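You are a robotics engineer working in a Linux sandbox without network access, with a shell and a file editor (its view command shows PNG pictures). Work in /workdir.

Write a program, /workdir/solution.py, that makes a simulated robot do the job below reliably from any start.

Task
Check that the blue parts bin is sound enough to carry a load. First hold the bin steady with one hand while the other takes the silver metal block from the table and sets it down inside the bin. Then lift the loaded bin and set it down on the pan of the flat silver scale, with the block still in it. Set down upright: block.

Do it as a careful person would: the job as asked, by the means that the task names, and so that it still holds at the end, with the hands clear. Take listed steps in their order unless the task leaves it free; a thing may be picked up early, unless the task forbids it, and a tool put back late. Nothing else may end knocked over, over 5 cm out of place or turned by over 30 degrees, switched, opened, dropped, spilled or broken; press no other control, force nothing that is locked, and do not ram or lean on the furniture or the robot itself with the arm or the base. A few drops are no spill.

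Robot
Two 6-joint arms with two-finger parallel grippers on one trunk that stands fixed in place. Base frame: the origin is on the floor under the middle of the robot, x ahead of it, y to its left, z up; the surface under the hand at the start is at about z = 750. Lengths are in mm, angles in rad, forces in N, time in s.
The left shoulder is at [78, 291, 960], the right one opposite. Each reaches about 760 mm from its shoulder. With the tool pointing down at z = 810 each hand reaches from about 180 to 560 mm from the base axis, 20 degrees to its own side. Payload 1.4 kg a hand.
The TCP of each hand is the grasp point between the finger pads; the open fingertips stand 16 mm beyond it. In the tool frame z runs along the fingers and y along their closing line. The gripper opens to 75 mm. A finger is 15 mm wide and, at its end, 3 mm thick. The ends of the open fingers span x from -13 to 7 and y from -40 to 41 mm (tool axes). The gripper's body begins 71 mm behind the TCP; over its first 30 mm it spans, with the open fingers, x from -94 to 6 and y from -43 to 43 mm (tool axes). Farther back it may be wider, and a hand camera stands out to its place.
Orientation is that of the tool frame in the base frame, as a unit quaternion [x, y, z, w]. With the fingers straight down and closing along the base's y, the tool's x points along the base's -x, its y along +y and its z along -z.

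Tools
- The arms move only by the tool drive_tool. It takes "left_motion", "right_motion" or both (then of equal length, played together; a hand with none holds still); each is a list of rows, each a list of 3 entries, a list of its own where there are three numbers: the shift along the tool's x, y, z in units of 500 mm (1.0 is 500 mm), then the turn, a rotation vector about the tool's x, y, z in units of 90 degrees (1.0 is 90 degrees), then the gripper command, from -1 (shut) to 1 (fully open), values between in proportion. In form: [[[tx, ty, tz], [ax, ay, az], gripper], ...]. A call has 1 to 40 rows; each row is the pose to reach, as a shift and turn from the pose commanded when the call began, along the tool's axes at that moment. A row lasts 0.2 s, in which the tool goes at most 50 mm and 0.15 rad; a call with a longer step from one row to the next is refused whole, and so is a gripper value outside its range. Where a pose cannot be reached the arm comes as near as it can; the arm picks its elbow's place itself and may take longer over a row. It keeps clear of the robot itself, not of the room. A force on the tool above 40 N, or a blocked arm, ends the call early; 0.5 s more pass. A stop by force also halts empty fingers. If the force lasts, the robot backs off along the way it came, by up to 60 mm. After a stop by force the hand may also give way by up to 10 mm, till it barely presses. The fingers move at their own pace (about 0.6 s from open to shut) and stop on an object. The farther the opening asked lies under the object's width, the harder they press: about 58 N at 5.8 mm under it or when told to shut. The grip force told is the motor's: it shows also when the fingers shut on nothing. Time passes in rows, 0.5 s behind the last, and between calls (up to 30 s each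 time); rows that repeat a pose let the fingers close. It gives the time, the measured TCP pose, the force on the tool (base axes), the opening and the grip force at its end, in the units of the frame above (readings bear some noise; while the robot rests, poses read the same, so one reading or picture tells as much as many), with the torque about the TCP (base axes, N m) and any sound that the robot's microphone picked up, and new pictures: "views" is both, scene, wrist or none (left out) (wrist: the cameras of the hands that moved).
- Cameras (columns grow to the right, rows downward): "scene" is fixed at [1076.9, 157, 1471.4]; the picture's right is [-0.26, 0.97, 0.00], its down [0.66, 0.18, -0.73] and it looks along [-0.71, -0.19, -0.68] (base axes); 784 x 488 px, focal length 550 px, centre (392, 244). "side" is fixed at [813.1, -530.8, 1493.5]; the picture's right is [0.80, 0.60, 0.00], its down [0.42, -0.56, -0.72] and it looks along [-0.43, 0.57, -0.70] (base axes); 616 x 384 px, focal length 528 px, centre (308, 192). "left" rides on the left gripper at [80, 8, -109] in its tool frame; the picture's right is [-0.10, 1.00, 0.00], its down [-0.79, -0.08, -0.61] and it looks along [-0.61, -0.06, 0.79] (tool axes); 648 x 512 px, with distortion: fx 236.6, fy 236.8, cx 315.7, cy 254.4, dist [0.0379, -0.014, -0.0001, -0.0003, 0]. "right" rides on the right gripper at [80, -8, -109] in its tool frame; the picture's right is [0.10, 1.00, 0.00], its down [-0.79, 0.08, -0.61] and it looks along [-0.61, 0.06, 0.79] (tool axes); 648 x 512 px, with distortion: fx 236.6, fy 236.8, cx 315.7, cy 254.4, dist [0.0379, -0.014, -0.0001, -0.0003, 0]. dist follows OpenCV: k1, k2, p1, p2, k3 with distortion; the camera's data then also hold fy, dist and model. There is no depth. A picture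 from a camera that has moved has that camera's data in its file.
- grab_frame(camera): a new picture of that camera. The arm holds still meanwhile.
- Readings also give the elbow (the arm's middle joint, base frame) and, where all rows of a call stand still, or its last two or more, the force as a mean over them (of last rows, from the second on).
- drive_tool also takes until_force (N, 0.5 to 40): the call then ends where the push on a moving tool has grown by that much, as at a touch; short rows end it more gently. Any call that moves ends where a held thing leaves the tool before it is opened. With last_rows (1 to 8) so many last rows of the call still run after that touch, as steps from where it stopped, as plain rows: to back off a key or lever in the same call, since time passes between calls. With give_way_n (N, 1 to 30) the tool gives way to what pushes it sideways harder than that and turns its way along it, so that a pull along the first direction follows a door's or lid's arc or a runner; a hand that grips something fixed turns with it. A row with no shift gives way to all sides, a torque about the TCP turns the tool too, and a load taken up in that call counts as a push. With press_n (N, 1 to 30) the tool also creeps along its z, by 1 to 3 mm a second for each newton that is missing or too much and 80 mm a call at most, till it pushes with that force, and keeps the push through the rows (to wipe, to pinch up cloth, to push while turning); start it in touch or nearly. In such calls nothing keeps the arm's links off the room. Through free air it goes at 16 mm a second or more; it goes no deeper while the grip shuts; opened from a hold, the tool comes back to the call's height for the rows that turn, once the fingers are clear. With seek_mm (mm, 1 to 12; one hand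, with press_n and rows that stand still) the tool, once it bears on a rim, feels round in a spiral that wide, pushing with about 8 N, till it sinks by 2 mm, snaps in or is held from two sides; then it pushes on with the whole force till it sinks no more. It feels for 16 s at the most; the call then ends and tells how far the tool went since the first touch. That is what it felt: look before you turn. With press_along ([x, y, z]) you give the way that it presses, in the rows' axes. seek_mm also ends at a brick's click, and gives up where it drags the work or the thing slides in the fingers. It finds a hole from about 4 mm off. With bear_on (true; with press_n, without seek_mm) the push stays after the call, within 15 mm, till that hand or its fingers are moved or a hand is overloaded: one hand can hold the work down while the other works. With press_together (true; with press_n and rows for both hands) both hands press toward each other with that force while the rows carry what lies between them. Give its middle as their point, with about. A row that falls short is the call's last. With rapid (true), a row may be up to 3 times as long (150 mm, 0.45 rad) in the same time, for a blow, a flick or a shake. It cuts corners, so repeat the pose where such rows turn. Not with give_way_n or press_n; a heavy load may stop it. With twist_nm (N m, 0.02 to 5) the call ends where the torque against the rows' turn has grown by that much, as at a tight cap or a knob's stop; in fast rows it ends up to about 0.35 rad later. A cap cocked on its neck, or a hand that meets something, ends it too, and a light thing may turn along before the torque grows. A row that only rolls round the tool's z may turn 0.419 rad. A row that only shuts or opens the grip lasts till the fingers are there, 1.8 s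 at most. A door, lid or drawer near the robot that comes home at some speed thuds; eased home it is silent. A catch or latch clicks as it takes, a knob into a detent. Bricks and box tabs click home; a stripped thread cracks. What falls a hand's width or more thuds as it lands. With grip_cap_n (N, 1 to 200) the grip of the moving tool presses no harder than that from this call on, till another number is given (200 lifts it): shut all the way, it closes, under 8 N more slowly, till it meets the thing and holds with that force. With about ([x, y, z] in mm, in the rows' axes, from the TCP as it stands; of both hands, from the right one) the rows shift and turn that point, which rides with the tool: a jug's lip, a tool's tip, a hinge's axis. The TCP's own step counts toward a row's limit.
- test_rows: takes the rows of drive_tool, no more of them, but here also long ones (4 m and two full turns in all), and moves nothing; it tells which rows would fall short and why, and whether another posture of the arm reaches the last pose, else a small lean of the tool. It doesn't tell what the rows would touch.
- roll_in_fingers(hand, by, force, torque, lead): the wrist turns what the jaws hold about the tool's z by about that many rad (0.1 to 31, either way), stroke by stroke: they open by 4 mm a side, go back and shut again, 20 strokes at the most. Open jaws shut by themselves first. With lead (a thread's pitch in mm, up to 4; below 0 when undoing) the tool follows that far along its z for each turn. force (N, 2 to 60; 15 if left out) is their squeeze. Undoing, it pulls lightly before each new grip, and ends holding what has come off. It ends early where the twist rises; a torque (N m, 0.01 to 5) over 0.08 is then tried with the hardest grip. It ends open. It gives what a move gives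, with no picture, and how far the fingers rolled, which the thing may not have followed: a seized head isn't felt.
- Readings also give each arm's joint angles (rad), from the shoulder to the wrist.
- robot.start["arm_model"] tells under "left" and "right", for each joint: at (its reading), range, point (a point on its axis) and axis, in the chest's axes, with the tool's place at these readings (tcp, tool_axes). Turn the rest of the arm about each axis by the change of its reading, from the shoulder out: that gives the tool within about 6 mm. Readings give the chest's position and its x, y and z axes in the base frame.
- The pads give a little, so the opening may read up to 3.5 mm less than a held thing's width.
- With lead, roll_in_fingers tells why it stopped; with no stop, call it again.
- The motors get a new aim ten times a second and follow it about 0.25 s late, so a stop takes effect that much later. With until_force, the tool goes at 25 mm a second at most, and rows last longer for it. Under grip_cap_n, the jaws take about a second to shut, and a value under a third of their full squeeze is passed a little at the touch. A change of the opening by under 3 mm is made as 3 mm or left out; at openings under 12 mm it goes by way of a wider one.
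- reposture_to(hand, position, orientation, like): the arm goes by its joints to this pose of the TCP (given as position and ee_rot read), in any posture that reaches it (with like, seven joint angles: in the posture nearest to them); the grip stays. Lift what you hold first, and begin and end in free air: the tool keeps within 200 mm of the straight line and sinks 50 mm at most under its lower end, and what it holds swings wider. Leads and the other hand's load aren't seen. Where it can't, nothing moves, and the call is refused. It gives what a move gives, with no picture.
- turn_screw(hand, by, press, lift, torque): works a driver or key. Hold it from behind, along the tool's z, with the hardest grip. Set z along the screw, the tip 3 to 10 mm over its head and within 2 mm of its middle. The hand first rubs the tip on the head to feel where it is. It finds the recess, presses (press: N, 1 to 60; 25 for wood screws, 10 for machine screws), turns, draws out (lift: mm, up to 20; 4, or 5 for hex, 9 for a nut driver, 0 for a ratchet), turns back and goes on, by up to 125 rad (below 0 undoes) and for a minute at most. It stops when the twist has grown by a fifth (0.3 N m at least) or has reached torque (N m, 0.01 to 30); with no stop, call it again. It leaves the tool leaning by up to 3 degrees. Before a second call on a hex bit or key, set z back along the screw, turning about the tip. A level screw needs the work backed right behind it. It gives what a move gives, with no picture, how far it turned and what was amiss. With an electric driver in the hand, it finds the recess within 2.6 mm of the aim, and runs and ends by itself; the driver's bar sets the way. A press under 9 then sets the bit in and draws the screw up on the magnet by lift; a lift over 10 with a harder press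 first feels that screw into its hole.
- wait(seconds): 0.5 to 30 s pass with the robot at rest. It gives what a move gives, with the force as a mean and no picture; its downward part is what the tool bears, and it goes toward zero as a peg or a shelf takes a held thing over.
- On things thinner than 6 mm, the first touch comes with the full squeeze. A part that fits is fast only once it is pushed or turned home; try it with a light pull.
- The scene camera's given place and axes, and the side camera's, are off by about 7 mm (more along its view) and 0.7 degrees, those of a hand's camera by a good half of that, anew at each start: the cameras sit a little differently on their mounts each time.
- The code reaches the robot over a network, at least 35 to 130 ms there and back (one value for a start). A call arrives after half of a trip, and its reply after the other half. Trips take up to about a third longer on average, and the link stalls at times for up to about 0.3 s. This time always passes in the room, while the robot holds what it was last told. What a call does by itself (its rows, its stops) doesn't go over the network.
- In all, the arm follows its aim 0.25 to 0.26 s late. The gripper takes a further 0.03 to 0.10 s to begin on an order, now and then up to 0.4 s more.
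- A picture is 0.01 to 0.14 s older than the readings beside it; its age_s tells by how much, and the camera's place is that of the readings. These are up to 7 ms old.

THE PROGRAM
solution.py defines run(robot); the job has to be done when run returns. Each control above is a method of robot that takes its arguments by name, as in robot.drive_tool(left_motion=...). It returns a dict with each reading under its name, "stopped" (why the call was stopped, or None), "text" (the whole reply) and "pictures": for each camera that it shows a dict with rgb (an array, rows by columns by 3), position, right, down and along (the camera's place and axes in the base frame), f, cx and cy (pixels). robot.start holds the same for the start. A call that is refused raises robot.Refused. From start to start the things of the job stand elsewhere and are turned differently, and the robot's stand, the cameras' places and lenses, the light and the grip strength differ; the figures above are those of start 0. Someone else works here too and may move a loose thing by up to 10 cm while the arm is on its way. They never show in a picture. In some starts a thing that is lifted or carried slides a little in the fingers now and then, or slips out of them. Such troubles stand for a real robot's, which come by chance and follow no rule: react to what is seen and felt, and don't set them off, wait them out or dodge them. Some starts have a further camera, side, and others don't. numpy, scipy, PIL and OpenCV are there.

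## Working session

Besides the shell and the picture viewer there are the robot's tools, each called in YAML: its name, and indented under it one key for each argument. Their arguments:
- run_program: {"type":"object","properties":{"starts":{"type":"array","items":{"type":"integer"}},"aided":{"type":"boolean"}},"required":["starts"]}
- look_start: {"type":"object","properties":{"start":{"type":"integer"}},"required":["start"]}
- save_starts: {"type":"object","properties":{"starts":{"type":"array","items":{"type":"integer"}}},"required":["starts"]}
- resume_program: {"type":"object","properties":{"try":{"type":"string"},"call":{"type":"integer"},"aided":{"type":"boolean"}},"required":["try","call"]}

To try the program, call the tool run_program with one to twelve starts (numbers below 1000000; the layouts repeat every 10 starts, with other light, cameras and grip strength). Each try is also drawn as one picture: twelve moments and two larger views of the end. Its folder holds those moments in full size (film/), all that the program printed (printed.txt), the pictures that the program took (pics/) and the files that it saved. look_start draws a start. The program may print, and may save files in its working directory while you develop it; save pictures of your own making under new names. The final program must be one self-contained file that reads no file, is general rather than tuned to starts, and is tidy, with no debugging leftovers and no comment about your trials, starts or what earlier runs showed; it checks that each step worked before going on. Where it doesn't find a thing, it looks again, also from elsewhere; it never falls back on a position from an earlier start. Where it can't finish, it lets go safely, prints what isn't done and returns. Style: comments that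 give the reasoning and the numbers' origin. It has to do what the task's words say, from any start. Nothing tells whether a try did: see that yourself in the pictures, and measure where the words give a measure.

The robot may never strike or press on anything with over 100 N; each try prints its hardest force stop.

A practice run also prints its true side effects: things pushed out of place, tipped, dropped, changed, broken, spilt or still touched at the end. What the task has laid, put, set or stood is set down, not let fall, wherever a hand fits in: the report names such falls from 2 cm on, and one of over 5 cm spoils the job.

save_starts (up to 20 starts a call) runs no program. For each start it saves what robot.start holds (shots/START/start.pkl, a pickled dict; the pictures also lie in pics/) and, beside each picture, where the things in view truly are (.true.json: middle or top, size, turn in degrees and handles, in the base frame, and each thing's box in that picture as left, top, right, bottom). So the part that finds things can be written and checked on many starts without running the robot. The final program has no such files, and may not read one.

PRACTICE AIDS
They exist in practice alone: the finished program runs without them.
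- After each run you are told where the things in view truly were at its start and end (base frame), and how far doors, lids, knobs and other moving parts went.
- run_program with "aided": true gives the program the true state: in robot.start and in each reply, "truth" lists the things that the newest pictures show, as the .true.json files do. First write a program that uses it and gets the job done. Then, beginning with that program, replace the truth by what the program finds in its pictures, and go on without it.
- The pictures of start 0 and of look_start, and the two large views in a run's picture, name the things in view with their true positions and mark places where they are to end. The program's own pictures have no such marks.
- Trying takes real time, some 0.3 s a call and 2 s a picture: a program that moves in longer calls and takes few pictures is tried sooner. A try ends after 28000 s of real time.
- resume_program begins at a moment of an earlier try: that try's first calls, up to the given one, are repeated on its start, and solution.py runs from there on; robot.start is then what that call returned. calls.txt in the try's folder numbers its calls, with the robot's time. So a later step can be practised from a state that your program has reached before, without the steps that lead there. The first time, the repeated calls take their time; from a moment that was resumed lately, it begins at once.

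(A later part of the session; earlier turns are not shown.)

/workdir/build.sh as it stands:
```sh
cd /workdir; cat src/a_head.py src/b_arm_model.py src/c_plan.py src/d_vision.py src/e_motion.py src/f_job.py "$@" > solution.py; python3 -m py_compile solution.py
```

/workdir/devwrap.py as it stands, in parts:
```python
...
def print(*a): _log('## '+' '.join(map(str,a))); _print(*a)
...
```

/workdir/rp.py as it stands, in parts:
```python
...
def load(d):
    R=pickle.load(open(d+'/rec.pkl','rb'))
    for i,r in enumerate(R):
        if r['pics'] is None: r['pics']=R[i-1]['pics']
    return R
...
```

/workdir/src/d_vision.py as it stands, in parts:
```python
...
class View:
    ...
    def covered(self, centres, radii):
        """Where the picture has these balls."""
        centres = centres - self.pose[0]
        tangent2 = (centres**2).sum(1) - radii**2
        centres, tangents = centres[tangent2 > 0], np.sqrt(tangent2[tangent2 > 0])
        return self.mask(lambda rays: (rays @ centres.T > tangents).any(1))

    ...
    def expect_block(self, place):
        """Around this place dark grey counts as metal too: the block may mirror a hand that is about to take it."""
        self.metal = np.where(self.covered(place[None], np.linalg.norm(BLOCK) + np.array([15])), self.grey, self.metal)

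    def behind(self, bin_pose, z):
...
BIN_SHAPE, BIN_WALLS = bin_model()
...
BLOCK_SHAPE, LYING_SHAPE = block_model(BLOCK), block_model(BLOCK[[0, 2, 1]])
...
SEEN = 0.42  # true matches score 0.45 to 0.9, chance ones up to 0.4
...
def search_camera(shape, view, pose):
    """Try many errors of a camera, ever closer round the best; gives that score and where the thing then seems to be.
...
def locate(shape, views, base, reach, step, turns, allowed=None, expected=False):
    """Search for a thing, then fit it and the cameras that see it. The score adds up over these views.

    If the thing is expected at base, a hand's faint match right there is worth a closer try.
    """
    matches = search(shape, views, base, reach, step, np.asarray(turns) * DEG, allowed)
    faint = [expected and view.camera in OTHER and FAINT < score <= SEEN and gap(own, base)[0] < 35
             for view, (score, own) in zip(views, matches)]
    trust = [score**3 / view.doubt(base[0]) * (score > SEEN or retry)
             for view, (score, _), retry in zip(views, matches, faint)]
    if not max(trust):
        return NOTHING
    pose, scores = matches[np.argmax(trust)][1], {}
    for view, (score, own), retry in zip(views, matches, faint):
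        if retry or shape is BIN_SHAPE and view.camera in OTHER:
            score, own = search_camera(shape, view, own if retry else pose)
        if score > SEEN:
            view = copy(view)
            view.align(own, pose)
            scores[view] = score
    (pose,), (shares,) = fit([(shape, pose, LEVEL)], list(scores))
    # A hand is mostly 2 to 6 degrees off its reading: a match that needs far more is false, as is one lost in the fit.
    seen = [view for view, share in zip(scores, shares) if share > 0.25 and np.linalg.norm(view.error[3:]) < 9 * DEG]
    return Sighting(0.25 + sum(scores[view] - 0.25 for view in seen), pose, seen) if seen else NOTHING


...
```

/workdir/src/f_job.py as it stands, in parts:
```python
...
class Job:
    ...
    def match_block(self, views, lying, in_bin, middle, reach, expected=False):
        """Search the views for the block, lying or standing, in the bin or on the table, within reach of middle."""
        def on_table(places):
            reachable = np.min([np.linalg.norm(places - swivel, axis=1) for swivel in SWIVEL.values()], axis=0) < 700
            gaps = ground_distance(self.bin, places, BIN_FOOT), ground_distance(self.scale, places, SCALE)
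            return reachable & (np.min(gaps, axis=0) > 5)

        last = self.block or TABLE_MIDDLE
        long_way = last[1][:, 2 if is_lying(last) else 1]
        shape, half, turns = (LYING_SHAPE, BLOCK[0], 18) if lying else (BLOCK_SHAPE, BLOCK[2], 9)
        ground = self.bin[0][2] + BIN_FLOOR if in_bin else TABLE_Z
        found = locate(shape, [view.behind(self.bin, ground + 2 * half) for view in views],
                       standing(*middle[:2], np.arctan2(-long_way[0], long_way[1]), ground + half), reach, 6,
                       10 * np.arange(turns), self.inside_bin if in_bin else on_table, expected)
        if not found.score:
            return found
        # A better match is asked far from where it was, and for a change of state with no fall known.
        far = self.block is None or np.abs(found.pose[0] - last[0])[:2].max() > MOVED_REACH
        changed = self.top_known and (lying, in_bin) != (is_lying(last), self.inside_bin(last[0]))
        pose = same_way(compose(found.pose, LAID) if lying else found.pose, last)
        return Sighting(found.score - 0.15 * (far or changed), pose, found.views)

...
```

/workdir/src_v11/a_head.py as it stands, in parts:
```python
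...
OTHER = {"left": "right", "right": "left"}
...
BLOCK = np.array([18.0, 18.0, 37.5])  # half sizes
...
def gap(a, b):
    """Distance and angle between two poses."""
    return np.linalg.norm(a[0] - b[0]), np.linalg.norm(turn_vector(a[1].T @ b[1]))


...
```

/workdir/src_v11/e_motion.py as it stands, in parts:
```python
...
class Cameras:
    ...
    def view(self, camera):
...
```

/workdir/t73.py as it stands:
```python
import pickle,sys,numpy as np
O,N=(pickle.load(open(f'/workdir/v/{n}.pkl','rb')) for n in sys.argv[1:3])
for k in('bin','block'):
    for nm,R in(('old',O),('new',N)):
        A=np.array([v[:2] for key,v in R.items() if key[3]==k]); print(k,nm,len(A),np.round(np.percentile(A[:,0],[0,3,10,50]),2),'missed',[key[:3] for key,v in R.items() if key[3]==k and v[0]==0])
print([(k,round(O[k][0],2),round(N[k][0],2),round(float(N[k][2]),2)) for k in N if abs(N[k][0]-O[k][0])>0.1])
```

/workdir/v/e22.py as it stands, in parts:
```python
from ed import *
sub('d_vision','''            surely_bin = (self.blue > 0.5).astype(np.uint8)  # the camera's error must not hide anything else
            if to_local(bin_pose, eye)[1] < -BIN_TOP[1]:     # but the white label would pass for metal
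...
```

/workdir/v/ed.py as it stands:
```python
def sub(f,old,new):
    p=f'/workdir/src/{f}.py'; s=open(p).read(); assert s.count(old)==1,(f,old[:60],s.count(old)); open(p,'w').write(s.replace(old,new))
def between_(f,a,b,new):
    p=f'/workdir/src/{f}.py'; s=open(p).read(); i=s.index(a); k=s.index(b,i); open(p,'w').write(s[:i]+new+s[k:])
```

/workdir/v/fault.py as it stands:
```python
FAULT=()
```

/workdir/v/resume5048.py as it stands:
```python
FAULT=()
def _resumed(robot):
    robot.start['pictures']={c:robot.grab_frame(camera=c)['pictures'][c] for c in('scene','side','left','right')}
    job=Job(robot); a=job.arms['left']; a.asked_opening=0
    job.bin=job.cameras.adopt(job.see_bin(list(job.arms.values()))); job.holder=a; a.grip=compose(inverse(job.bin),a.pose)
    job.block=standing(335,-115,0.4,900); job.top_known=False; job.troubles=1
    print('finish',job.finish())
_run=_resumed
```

View /workdir/v/o.png

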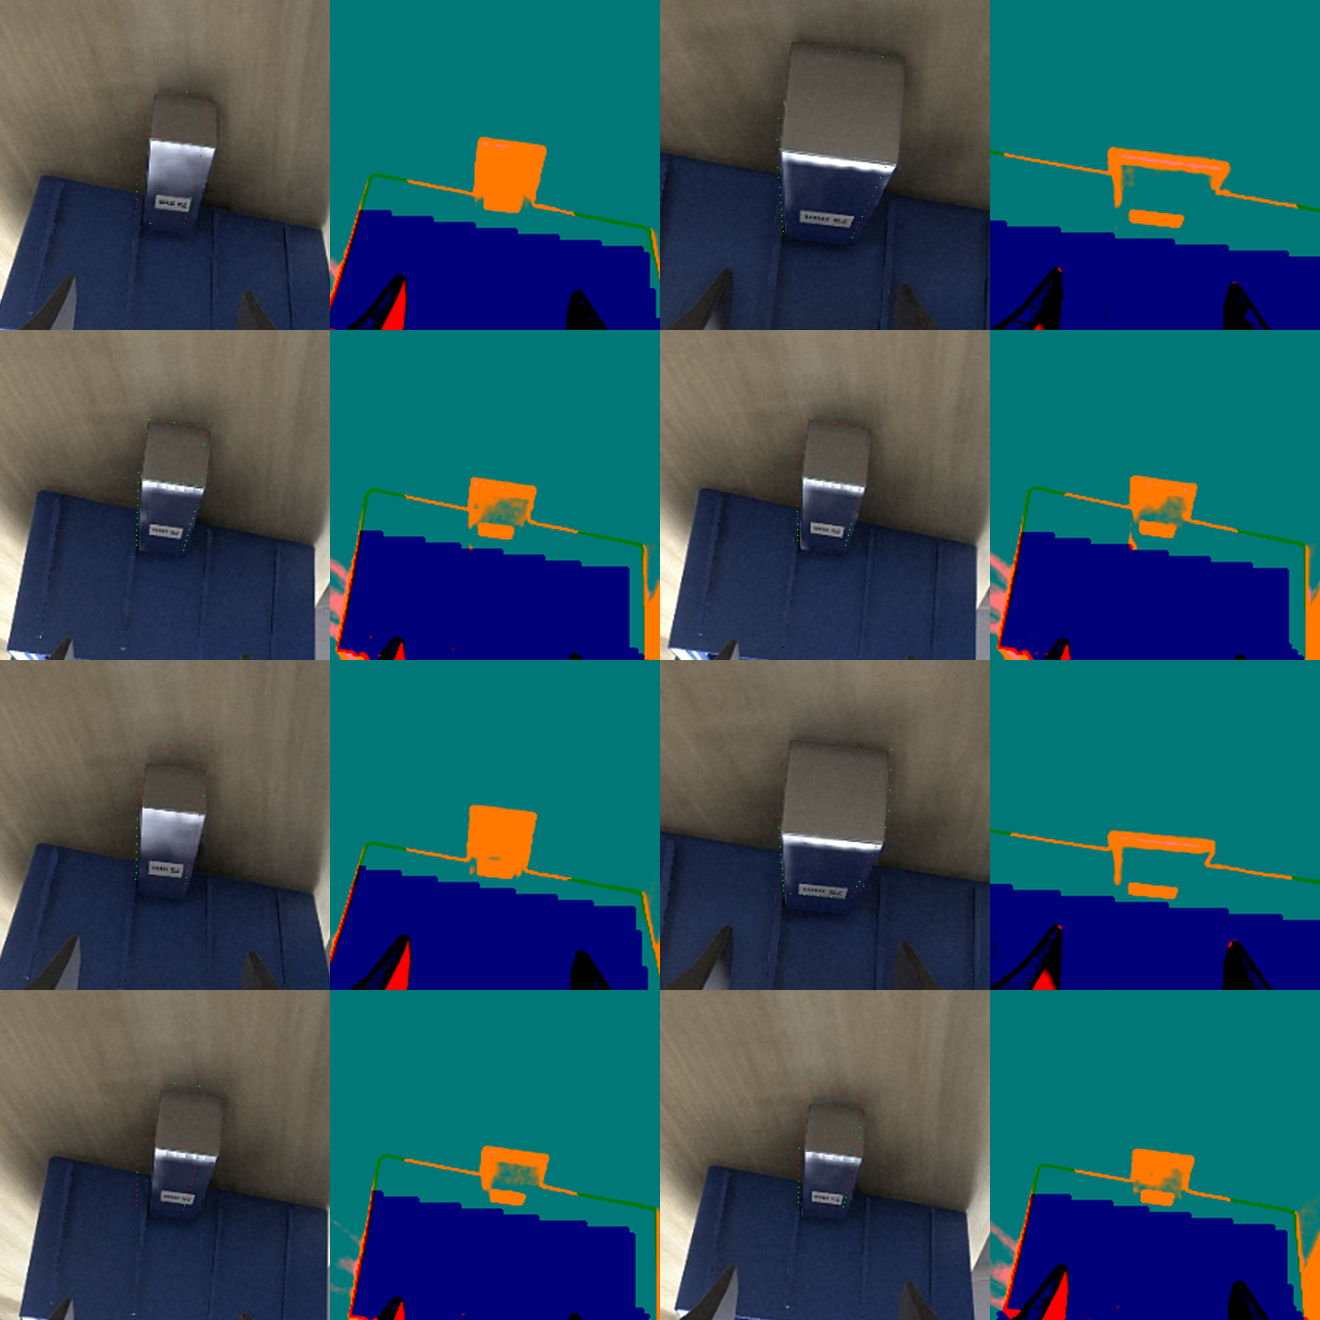

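```bash
cd /workdir/v && cat > e23.py <<'E'
from ed import *
sub('d_vision','''        """Around this place dark grey counts as metal too: the block may mirror a hand that is about to take it."""
        self.metal = np.where(self.covered(place[None], np.linalg.norm(BLOCK) + np.array([15])), self.grey, self.metal)
''','''        """Around this place more counts as metal: the block may mirror a dark hand and, seen from close by, the bin."""
        mirror = np.maximum(self.grey, (self.warmth < 0) & (self.camera in OTHER))
        self.metal = np.where(self.covered(place[None], np.linalg.norm(BLOCK) + np.array([15])), mirror, self.metal)
''')
E
python3 e23.py && cd .. && export OMP_NUM_THREADS=1 OPENBLAS_NUM_THREADS=1 && python3 t78.py runs/052_start5048 12;  python3 t78.py runs/051_start5048 12; awk 'length>120' src/*.py
```

```text
18 0.55 (376 -90 768 y-27 t90) search 0.55 edge 0.55 | best edge 0.61 -3 6 colour there 1.0 camera search 0.66
22 0.51 (370 -92 768 y154 t90) search 0.51 edge 0.51 | best edge 0.55 -3 0 colour there 1.0 camera search 0.76
47 0.58 (382 -87 768 y157 t90) search 0.58 edge 0.58 | best edge 0.59 -3 0 colour there 1.0 camera search 0.67
72 0.57 (374 -88 768 y141 t90) search 0.57 edge 0.57 | best edge 0.57 -6 0 colour there 1.0 camera search 0.65
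93 0.59 (380 -87 768 y-1 t90) search 0.59 edge 0.59 | best edge 0.59 6 6 colour there 1.0 camera search 0.66
97 0.45 (374 -89 768 y85 t90) search 0.45 edge 0.45 | best edge 0.57 9 6 colour there 1.0 camera search 0.71
118 0.57 (374 -85 768 y112 t90) search 0.57 edge 0.57 | best edge 0.57 -3 9 colour there 1.0 camera search 0.67
139 0.54 (380 -86 768 y163 t90) search 0.54 edge 0.54 | best edge 0.6 3 6 colour there 1.0 camera search 0.61
143 0.51 (375 -89 768 y62 t90) search 0.51 edge 0.51 | best edge 0.54 -6 -3 colour there 1.0 camera search 0.74
164 0.55 (381 -86 768 y170 t90) search 0.55 edge 0.55 | best edge 0.58 3 6 colour there 1.0 camera search 0.62
168 0.49 (353 -79 768 y-165 t90) search 0.49 edge 0.49 | best edge 0.53 -3 -3 colour there 1.0 camera search 0.66
16 0.57 (376 -90 768 y57 t90) search 0.57 edge 0.57 | best edge 0.64 -3 6 colour there 1.0 camera search 0.67
37 0.59 (375 -90 768 y113 t90) search 0.59 edge 0.59 | best edge 0.65 -3 0 colour there 1.0 camera search 0.67
58 0.58 (376 -91 768 y115 t90) search 0.58 edge 0.58 | best edge 0.66 -3 0 colour there 1.0 camera search 0.7
79 0.61 (376 -91 768 y144 t90) search 0.61 edge 0.61 | best edge 0.66 -3 0 colour there 1.0 camera search 0.72
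100 0.61 (376 -91 768 y119 t90) search 0.61 edge 0.61 | best edge 0.68 -3 0 colour there 1.0 camera search 0.71
121 0.56 (376 -90 768 y123 t90) search 0.56 edge 0.56 | best edge 0.62 -3 0 colour there 1.0 camera search 0.68
150 0.68 (380 -86 768 y138 t90) search 0.68 edge 0.68 | best edge 0.69 0 3 colour there 1.0 camera search 0.73
```

```bash
cd /workdir/v && cat > e24.py <<'E'
from ed import *
sub('d_vision','''    If the thing is expected at base, a hand's faint match right there is worth a closer try.
''','''    If the thing is expected at base, a hand's middling match about there is worth a closer try.
''')
sub('d_vision','''FAINT < score <= SEEN and gap(own, base)[0] < 35''','''FAINT < score < 0.6 and gap(own, base)[0] < 35''')
sub('d_vision','''        if retry or shape is BIN_SHAPE and view.camera in OTHER:
            score, own = search_camera(shape, view, own if retry else pose)
''','''        if retry or shape is BIN_SHAPE and view.camera in OTHER:
            starts = [own, (base[0], own[1])] if retry else [pose]
            score, own = max((search_camera(shape, view, start) for start in starts), key=lambda match: match[0])
''')
E
python3 e24.py && cd .. && export OMP_NUM_THREADS=1 OPENBLAS_NUM_THREADS=1 && python3 t78.py runs/052_start5048 12;  python3 t78.py runs/051_start5048 12; awk 'length>120' src/*.py; time python3 t71.py v/h3.pkl; python3 t73.py hnew h3
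```

```text
18 0.7 (377 -91 768 y94 t90) search 0.55 edge 0.55 | best edge 0.61 -3 6 colour there 1.0 camera search 0.66
22 0.79 (370 -92 768 y153 t90) search 0.51 edge 0.51 | best edge 0.55 -3 0 colour there 1.0 camera search 0.76
47 0.67 (378 -89 768 y143 t90) search 0.58 edge 0.58 | best edge 0.59 -3 0 colour there 1.0 camera search 0.67
72 0.65 (375 -87 768 y159 t90) search 0.57 edge 0.57 | best edge 0.57 -6 0 colour there 1.0 camera search 0.65
93 0.67 (380 -87 768 y3 t90) search 0.59 edge 0.59 | best edge 0.59 6 6 colour there 1.0 camera search 0.66
97 0.75 (374 -89 768 y89 t90) search 0.45 edge 0.45 | best edge 0.57 9 6 colour there 1.0 camera search 0.71
118 0.67 (374 -85 768 y112 t90) search 0.57 edge 0.57 | best edge 0.57 -3 9 colour there 1.0 camera search 0.67
139 0.65 (381 -86 768 y161 t90) search 0.54 edge 0.54 | best edge 0.6 3 6 colour there 1.0 camera search 0.61
143 0.74 (376 -88 768 y-170 t90) search 0.51 edge 0.51 | best edge 0.54 -6 -3 colour there 1.0 camera search 0.74
164 0.66 (381 -86 768 y176 t90) search 0.55 edge 0.55 | best edge 0.58 3 6 colour there 1.0 camera search 0.62
168 0.51 (352 -79 768 y-101 t90) search 0.49 edge 0.49 | best edge 0.53 -3 -3 colour there 1.0 camera search 0.66
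16 0.69 (376 -90 768 y43 t90) search 0.57 edge 0.57 | best edge 0.64 -3 6 colour there 1.0 camera search 0.67
37 0.67 (376 -91 768 y117 t90) search 0.59 edge 0.59 | best edge 0.65 -3 0 colour there 1.0 camera search 0.67
58 0.7 (377 -91 768 y141 t90) search 0.58 edge 0.58 | best edge 0.66 -3 0 colour there 1.0 camera search 0.7
79 0.61 (376 -91 768 y144 t90) search 0.61 edge 0.61 | best edge 0.66 -3 0 colour there 1.0 camera search 0.72
100 0.61 (376 -91 768 y119 t90) search 0.61 edge 0.61 | best edge 0.68 -3 0 colour there 1.0 camera search 0.71
121 0.68 (377 -90 768 y153 t90) search 0.56 edge 0.56 | best edge 0.62 -3 0 colour there 1.0 camera search 0.68
150 0.68 (380 -86 768 y138 t90) search 0.68 edge 0.68 | best edge 0.69 0 3 colour there 1.0 camera search 0.73
bin old 80 [0.   0.   0.   0.65] missed [(111, 10, 'left'), (114, 9, 'left'), (119, 9, 'left'), (120, 9, 'left'), (121, 10, 'left'), (122, 10, 'left'), (131, 6, 'left'), (131, 10, 'left'), (132, 10, 'left'), (134, 9, 'left'), (139, 9, 'left'), (140, 9, 'left'), (141, 10, 'left'), (142, 10, 'left'), (149, 9, 'left')]
bin new 80 [0.   0.   0.   0.65] missed [(111, 10, 'left'), (114, 9, 'left'), (119, 9, 'left'), (120, 9, 'left'), (121, 10, 'left'), (122, 10, 'left'), (131, 6, 'left'), (131, 10, 'left'), (132, 10, 'left'), (134, 9, 'left'), (139, 9, 'left'), (140, 9, 'left'), (141, 10, 'left'), (142, 10, 'left'), (149, 9, 'left')]
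block old 80 [0.   0.16 0.47 0.62] missed [(125, 23, 'right'), (137, 25, 'left'), (147, 25, 'left')]
block new 80 [0.   0.49 0.6  0.67] missed [(137, 25, 'left'), (147, 25, 'left')]
[((111, 24, 'right', 'block'), np.float64(0.47), np.float64(0.69), -0.09), ((114, 23, 'right', 'block'), np.float64(0.54), np.float64(0.73), -0.02), ((115, 25, 'right', 'block'), np.float64(0.42), np.float64(0.53), -0.03), ((117, 19, 'right', 'block'), np.float64(0.57), np.float64(0.7), -0.0), ((119, 24, 'right', 'block'), np.float64(0.59), np.float64(0.73), -0.02), ((120, 20, 'right', 'block'), np.float64(0.59), np.float64(0.72), 0.04), ((121, 24, 'right', 'block'), np.float64(0.53), np.float64(0.75), 0.02), ((124, 23, 'right', 'block'), np.float64(0.6), np.float64(0.76), -0.01), ((125, 23, 'right', 'block'), 0.0, np.float64(0.54), -0.0), ((127, 21, 'right', 'block'), np.float64(0.6), np.float64(0.7), -0.03), ((131, 24, 'right', 'block'), np.float64(0.59), np.float64(0.72), 0.02), ((135, 19, 'right', 'block'), np.float64(0.46), np.float64(0.6), -0.01), ((135, 23, 'right', 'block'), np.float64(0.46), np.float64(0.59), -0.01), ((136, 20, 'right', 'block'), np.float64(0.6), np.float64(0.73), -0.0), ((136, 24, 'right', 'block'), np.float64(0.54), np.float64(0.7), -0.0), ((141, 21, 'right', 'block'), np.float64(0.57), np.float64(0.75), -0.03), ((141, 25, 'right', 'block'), np.float64(0.43), np.float64(0.67), -0.03), ((144, 19, 'right', 'block'), np.float64(0.59), np.float64(0.72), 0.01), ((144, 23, 'right', 'block'), np.float64(0.56), np.float64(0.76), 0.01), ((145, 19, 'right', 'block'), np.float64(0.5), np.float64(0.65), -0.0), ((146, 19, 'right', 'block'), np.float64(0.56), np.float64(0.72), 0.01), ((146, 23, 'right', 'block'), np.float64(0.46), np.float64(0.67), 0.01), ((147, 31, 'right', 'block'),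 np.float64(0.56), np.float64(0.72), -0.02)]
real	1m18.660s
user	1m16.742s
sys	0m0.865s
```

```bash
cd /workdir/v && cat > e25.py <<'E'
from ed import *
sub('d_vision','''starts = [own, (base[0], own[1])] if retry else [pose]''','''starts = [own, base] if retry else [pose]''')
sub('f_job','''shape, half, turns = (LYING_SHAPE, BLOCK[0], 18) if lying else (BLOCK_SHAPE, BLOCK[2], 9)''','''shape, half, turns = (LYING_SHAPE, BLOCK[0], (-90, 90)) if lying else (BLOCK_SHAPE, BLOCK[2], (-40, 50))''')
sub('f_job','''10 * np.arange(turns), self.inside_bin''','''np.arange(*turns, 10), self.inside_bin''')
E
python3 e25.py && cd .. && export OMP_NUM_THREADS=1 OPENBLAS_NUM_THREADS=1 && python3 t78.py runs/052_start5048 12 | cut -c1-40; awk 'length>120' src/*.py; time python3 t71.py v/h4.pkl; python3 t73.py h3 h4 | tail -3; python3 - <<'E'
import pickle,numpy as np
for n in('hnew','h3','h4'):
    R=pickle.load(open(f'/workdir/v/{n}.pkl','rb')); A=np.array([v[1] for k,v in R.items() if k[3]=='block'])
    print(n,np.nanpercentile(A,[50,90,97,100]).round(1),[(k[:2],round(v[0],2),round(v[1])) for k,v in R.items() if k[3]=='block' and v[1]>22])
E
```

```text
18 0.7 (377 -91 768 y94 t90) search 0.55
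22 0.79 (370 -92 768 y153 t90) search 0.
47 0.67 (378 -89 768 y143 t90) search 0.
72 0.65 (375 -87 768 y159 t90) search 0.
93 0.67 (380 -87 768 y3 t90) search 0.59
97 0.75 (374 -89 768 y89 t90) search 0.4
118 0.67 (374 -85 768 y112 t90) search 0
139 0.65 (381 -86 768 y161 t90) search 0
143 0.74 (376 -88 768 y-170 t90) search 
164 0.66 (381 -86 768 y176 t90) search 0
168 0.0 None search 0.49 edge 0.49 | bes
block old 80 [0.   0.49 0.6  0.67] missed [(137, 25, 'left'), (147, 25, 'left')]
block new 80 [0.   0.5  0.6  0.67] missed [(137, 25, 'left'), (147, 25, 'left')]
[]
hnew [ 7.  13.7 15.1 16.1] []
h3 [ 7.  13.2 15.1 16. ] []
h4 [ 7.  13.2 15.1 16. ] []
real	1m20.269s
user	1m19.535s
sys	0m0.771s
```

```bash
cd /workdir && sh build.sh devwrap.py v/resume5048.py
```

```text
(no output)
```

resume_program:
  try: "050_start5048"
  call: 222
  aided: true

```text
start 5048: the program ran to its end; ended at 537 s after 193 calls; force stops 0; side effects: none; picture: runs/053_start5048/film.png
truly, at the start (base frame, mm): blue parts bin middle [445.0, -28.0, 812.0], turned -158.0 degrees; short test block middle [316.0, -151.0, 787.0], turned -83.0 degrees; parts scale pan top [713.0, 107.0, 768.0], turned -135.0 degrees; usb stick middle [352.0, -375.0, 754.0], turned -65.0 degrees; parts scale tare button middle [600.0, 142.0, 769.0], slid to -0.0 (shut 0.0, open 2.0); speed dial middle [523.0, -385.0, 804.0], turned to 70.0 degrees (shut 0.0, open 70.0); probe button middle [552.0, -354.0, 798.0], slid to -0.0 (shut 0.0, open 3.0); down button middle [573.0, -329.0, 798.0], slid to -0.0 (shut 0.0, open 3.0); power switch middle [608.0, -300.0, 798.0], turned to 20.0 degrees (shut 0.0, open 20.0); cycle button middle [575.0, -373.0, 798.0], slid to -0.0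 (shut 0.0, open 3.0); up button middle [595.0, -347.0, 798.0], slid to -0.0 (shut 0.0, open 3.0); emergency stop middle [569.0, -423.0, 815.0], slid to 0.0 (shut 0.0, open 7.0); jog box middle [593.0, -366.0, 773.0], turned -129.0 degrees; parts scale middle [700.0, 120.0, 759.0], turned -135.0 degrees
truly, at the end (base frame, mm): blue parts bin middle [725.0, 124.0, 830.0], turned -157.0 degrees; short test block middle [720.0, 90.0, 809.0], turned -81.0 degrees; cover bin top [725.0, 124.0, 772.0], turned -157.0 degrees; parts scale pan top [713.0, 107.0, 768.0], turned -135.0 degrees; usb stick middle [352.0, -375.0, 754.0], turned -65.0 degrees; speed dial middle [523.0, -385.0, 804.0], turned to 70.0 degrees (shut 0.0, open 70.0); probe button middle [552.0, -354.0, 798.0], slid to -0.0 (shut 0.0, open 3.0); down button middle [573.0, -329.0, 798.0], slid to -0.0 (shut 0.0, open 3.0); cycle button middle [575.0, -373.0, 798.0], slid to -0.0 (shut 0.0, open 3.0); emergency stop middle [569.0, -423.0, 815.0], slid to 0.0 (shut 0.0, open 7.0); up button middle [595.0, -347.0, 798.0], slid to -0.0 (shut 0.0, open 3.0); power switch middle [608.0, -300.0, 798.0], turned to 20.0 degrees (shut 0.0, open 20.0); jog box middle [593.0, -366.0, 773.0], turned -129.0 degrees; parts scale tare button middle [600.0, 142.0, 769.0], slid to -0.0 (shut 0.0, open 2.0)
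truly, parts that move: parts scale tare button slides from 0 (shut) to 2 (open) mm: -0 at the start, -0 to -0 on the way, -0 at the end; speed dial turns from 0 (shut) to 70 (open) degrees: 70 at the start, 70 to 70 on the way, 70 at the end; probe button slides from 0 (shut) to 3 (open) mm: -0 at the start, -0 to -0 on the way, -0 at the end; down button slides from 0 (shut) to 3 (open) mm: -0 at the start, -0 to -0 on the way, -0 at the end; power switch turns from 0 (shut) to 20 (open) degrees: 20 at the start, 20 to 20 on the way, 20 at the end; cycle button slides from 0 (shut) to 3 (open) mm: -0 at the start, -0 to -0 on the way, -0 at the end; up button slides from 0 (shut) to 3 (open) mm: -0 at the start, -0 to -0 on the way, -0 at the end; emergency stop slides from 0 (shut) to 7 (open) mm: 0 at the start, 0 to 0 on the way, 0 at the end
Trouble: it slipped out of the left hand.
finish True
```

```bash
cd /workdir && grep -v "see_bin\|see_footing\|see_scale" runs/053*/log.txt | cut -c1-170
```

```text
4 308s see_block 0.68 (360 -105 788 y26 t0) [379 -96 768 y-61 t90] ri[0,0,-4,-3,0,1]
6 321s look_at True right [ 359.5 -105.2  787.5] [ 0.4 -0.6  0.7]
9 324s make_out_block 1.09 (380 -97 768 y44 t90) [379 -96 768 y-61 t90] ri[4,-1,-1,-2,3,0] ri[-4,1,0,-1,0,1]
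9 324s find_top known True (380 -97 768 y44 t90) [379 -96 768 y-61 t90]
12 324s wipe_block False (380 -97 768 y44 t90) [379 -96 768 y-61 t90]
16 328s see_same_block 0.67 (376 -90 768 y-162 t90) [379 -96 768 y-61 t90] ri[-4,1,-3,-1,0,1]
20 330s see_same_block 0.77 (370 -91 768 y102 t90) [379 -96 768 y-61 t90] ri[-4,1,-7,-2,0,1]
21 333s approach right [361.2 -96.2 774.7] z [ 6.3  3.3 -7. ] F [-0.3, 0.9, 2.4]
22 335s take block right open 35.6 grip [ -6.7  -0.2 -10.5] 135
25 340s watch_block 0.67 (368 -93 928 y-156 t95) [375 -97 928 y-61 t93] grip [-10.5   1.6  -9.9] 140
28 350s watch_block 0.65 (332 -238 939 y78 t91) [336 -242 946 y-149 t89] grip [-10.    0.9 -11.2] 141
31 356s set_down (330 -240 768 y0 t90) held (330 -240 763 y113 t90) F [-3.6, -2.4, 6.3]
38 367s see_block 1.15 (343 -249 768 y-108 t90) [337 -245 768 y-149 t90] sc ri[-1,3,-1,-1,-2,2]
38 367s make_out_block 1.15 (343 -249 768 y-108 t90) [337 -245 768 y-149 t90] sc ri[-1,3,-1,-1,-2,2]
38 367s wipe_block False (343 -249 768 y-108 t90) [337 -245 768 y-149 t90]
42 378s see_same_block 1.38 (342 -249 768 y-124 t90) [337 -245 768 y-149 t90] sc ri[2,3,1,-1,-2,3]
46 380s see_same_block 0.88 (337 -248 768 y-70 t90) [337 -245 768 y-149 t90] ri[2,3,0,-1,-2,3]
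47 383s approach right [ 344.9 -260.8  775.6] z [-2.7  4.5 -8.5] F [1.1, -0.2, 3.3]
48 385s take block right open 35.6 grip [-7.6 -0.2 15.1] 59
51 388s watch_block 0.75 (334 -246 820 y-78 t89) [334 -247 818 y-149 t86] grip [-8.3  0.5 18.6] 58
55 402s watch_block 0.60 (359 -301 823 y60 t0) [362 -297 821 y-31 t5] grip [-8.   1.7 19.3] 58
58 407s set_down (360 -300 788 y60 t0) held (366 -299 790 y60 t2) F [-4.1, 1.1, 9.9]
65 414s see_block 1.06 (375 -296 787 y58 t0) [371 -292 787 y-33 t0] sc ri[1,0,-1,-1,0,2]
65 414s make_out_block 1.06 (375 -296 787 y58 t0) [371 -292 787 y-33 t0] sc ri[1,0,-1,-1,0,2]
69 419s see_same_block 1.28 (373 -296 787 y58 t0) [371 -292 787 y-33 t0] sc ri[2,1,-1,-1,0,2]
73 421s see_same_block 0.76 (372 -294 788 y57 t0) [371 -292 787 y-33 t0] ri[2,1,-3,0,0,2]
74 424s approach right [ 374.1 -293.4  814. ] z [ 2.4  3.6 -9. ] F [-0.6, -1.2, 3.0]
75 426s take block right open 35.6 grip [ 1.5 -1.9 26.5] 26
78 430s watch_block 0.61 (375 -296 936 y57 t1) [373 -294 934 y-32 t1] grip [ 2.   1.8 25. ] 25
80 435s watch_block 0.76 (478 -67 939 y8 t1) [478 -72 934 y-82 t2] grip [ 1.6  1.9 25.1] 24
80 435s watch_rim 0.83 (482 -77 933 y8 t1) [478 -72 934 y-82 t2]
84 443s set_down (478 -62 792 y8 t0) held (478 -61 790 y8 t0) F [0.4, 1.3, 4.9]
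91 451s see_block 0.66 (480 -62 792 y7 t0) [474 -57 791 y-82 t0] sc
91 451s make_out_block 0.66 (480 -62 792 y7 t0) [474 -57 791 y-82 t0] sc
  STOP(rep) stopped (left hand): the held thing left the tool; the commanded pose is now the measured one
## Trouble: it slipped out of the left hand.
103 465s see_block 1.16 (481 -62 791 y7 t0) [475 -56 791 y-82 t0] sc si le[8,-1,3,-2,0,2]
103 465s make_out_block 1.16 (481 -62 791 y7 t0) [475 -56 791 y-82 t0] sc si le[8,-1,3,-2,0,2]
112 479s approach left [406.9 -23.3 851.2] z [ 3.  -7.9 -5.3] F [-1.9, 2.9, 0.7]
113 481s take bin left open 2.8 grip [ 73.8 -33.8 101.2] 58
124 489s watch_bin 0.86 (484 -28 855 y-159 t2) [478 -23 854 y-159 t2] blk [470 -57 833 y-82 t2]
133 495s watch_bin 0.90 (562 -32 867 y-153 t1) [555 -27 865 y-153 t1] blk [552 -62 845 y-77 t1]
140 499s watch_bin 0.85 (617 -19 864 y-148 t0) [609 -14 862 y-148 t1] blk [609 -48 842 y-72 t1]
148 504s watch_bin 0.84 (670 5 859 y-141 t0) [662 11 857 y-141 t1] blk [666 -23 836 y-64 t1]
156 508s watch_bin 0.86 (713 48 864 y-136 t1) [707 54 862 y-135 t1] blk [714 20 842 y-59 t1]
163 513s watch_bin 0.86 (750 90 862 y-143 t4) [743 96 861 y-142 t4] blk [745 63 838 y-66 t4]
175 520s watch_bin 0.84 (730 118 865 y-157 t0) [723 124 863 y-157 t1] blk [716 90 842 y-81 t1]
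179 522s watch_bin 0.84 (731 118 856 y-157 t0) [724 124 854 y-157 t1] blk [718 89 833 y-81 t1]
183 523s watch_bin 0.83 (731 118 843 y-157 t0) [723 124 840 y-157 t1] blk [717 90 820 y-81 t1]
185 528s set_down (731 118 768 y-157 t0) held (731 118 768 y-157 t0) F [-6.4, -0.7, 2.9]
193 537s see_block 0.92 (727 83 810 y12 t0) [720 90 809 y-81 t0] sc si
193 537s make_out_block 0.92 (727 83 810 y12 t0) [720 90 809 y-81 t0] sc si
## finish True
```

View /workdir/runs/053_start5048/film.png

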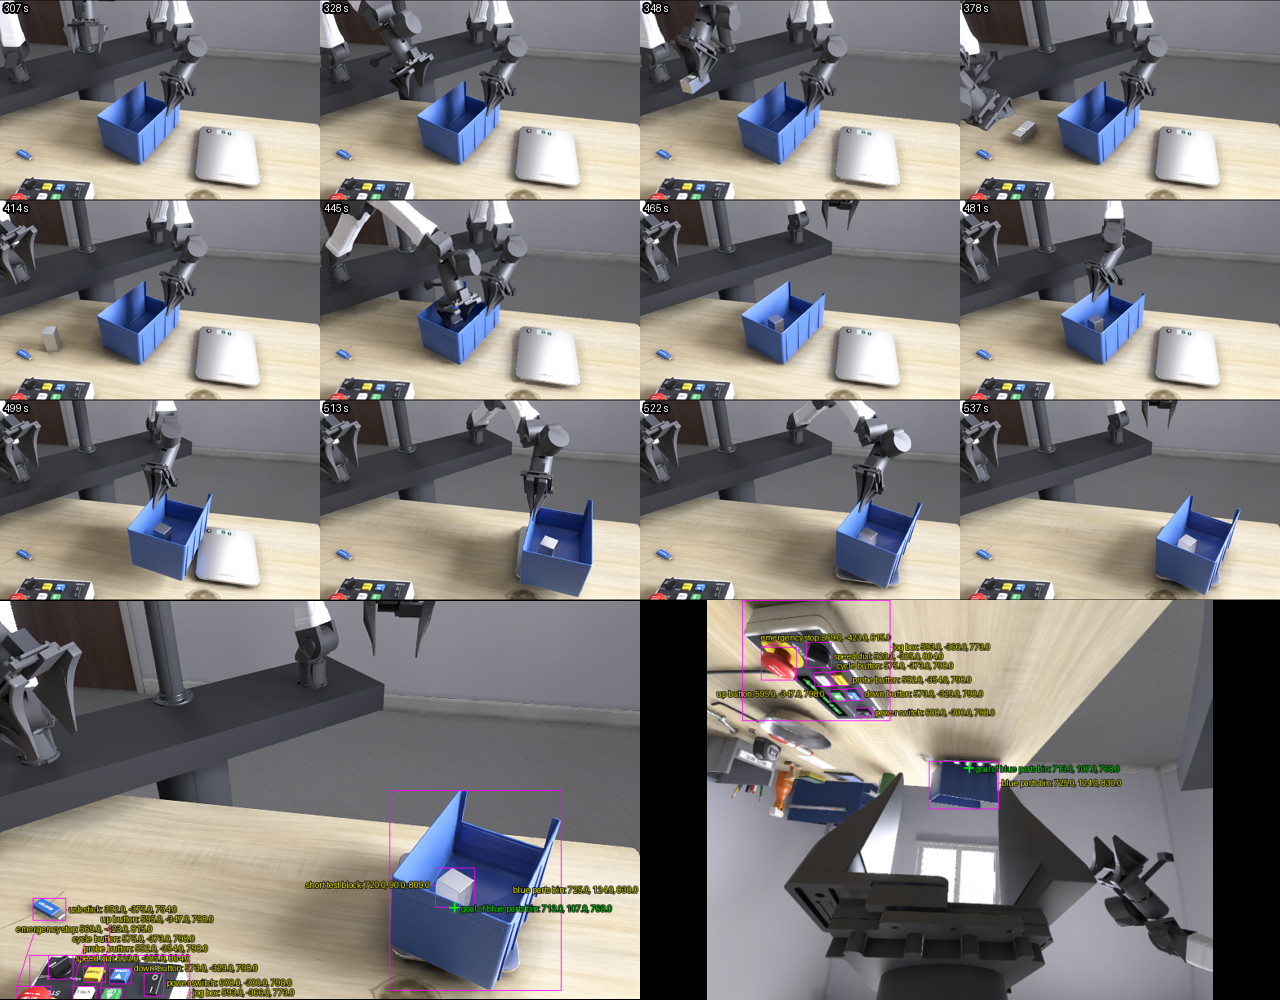

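```bash
cd /workdir && rm -rf src_v11 && cp -r src src_v11 && echo "FAULT=('random',)" > v/fault.py && sh build.sh devwrap.py v/fault.py && export OMP_NUM_THREADS=1 OPENBLAS_NUM_THREADS=1 && (SRC=src_v11 nohup python3 t70.py v/new4.pkl 0 9999 > v/t70.log 2>&1 &)
```

```text
(no output)
```

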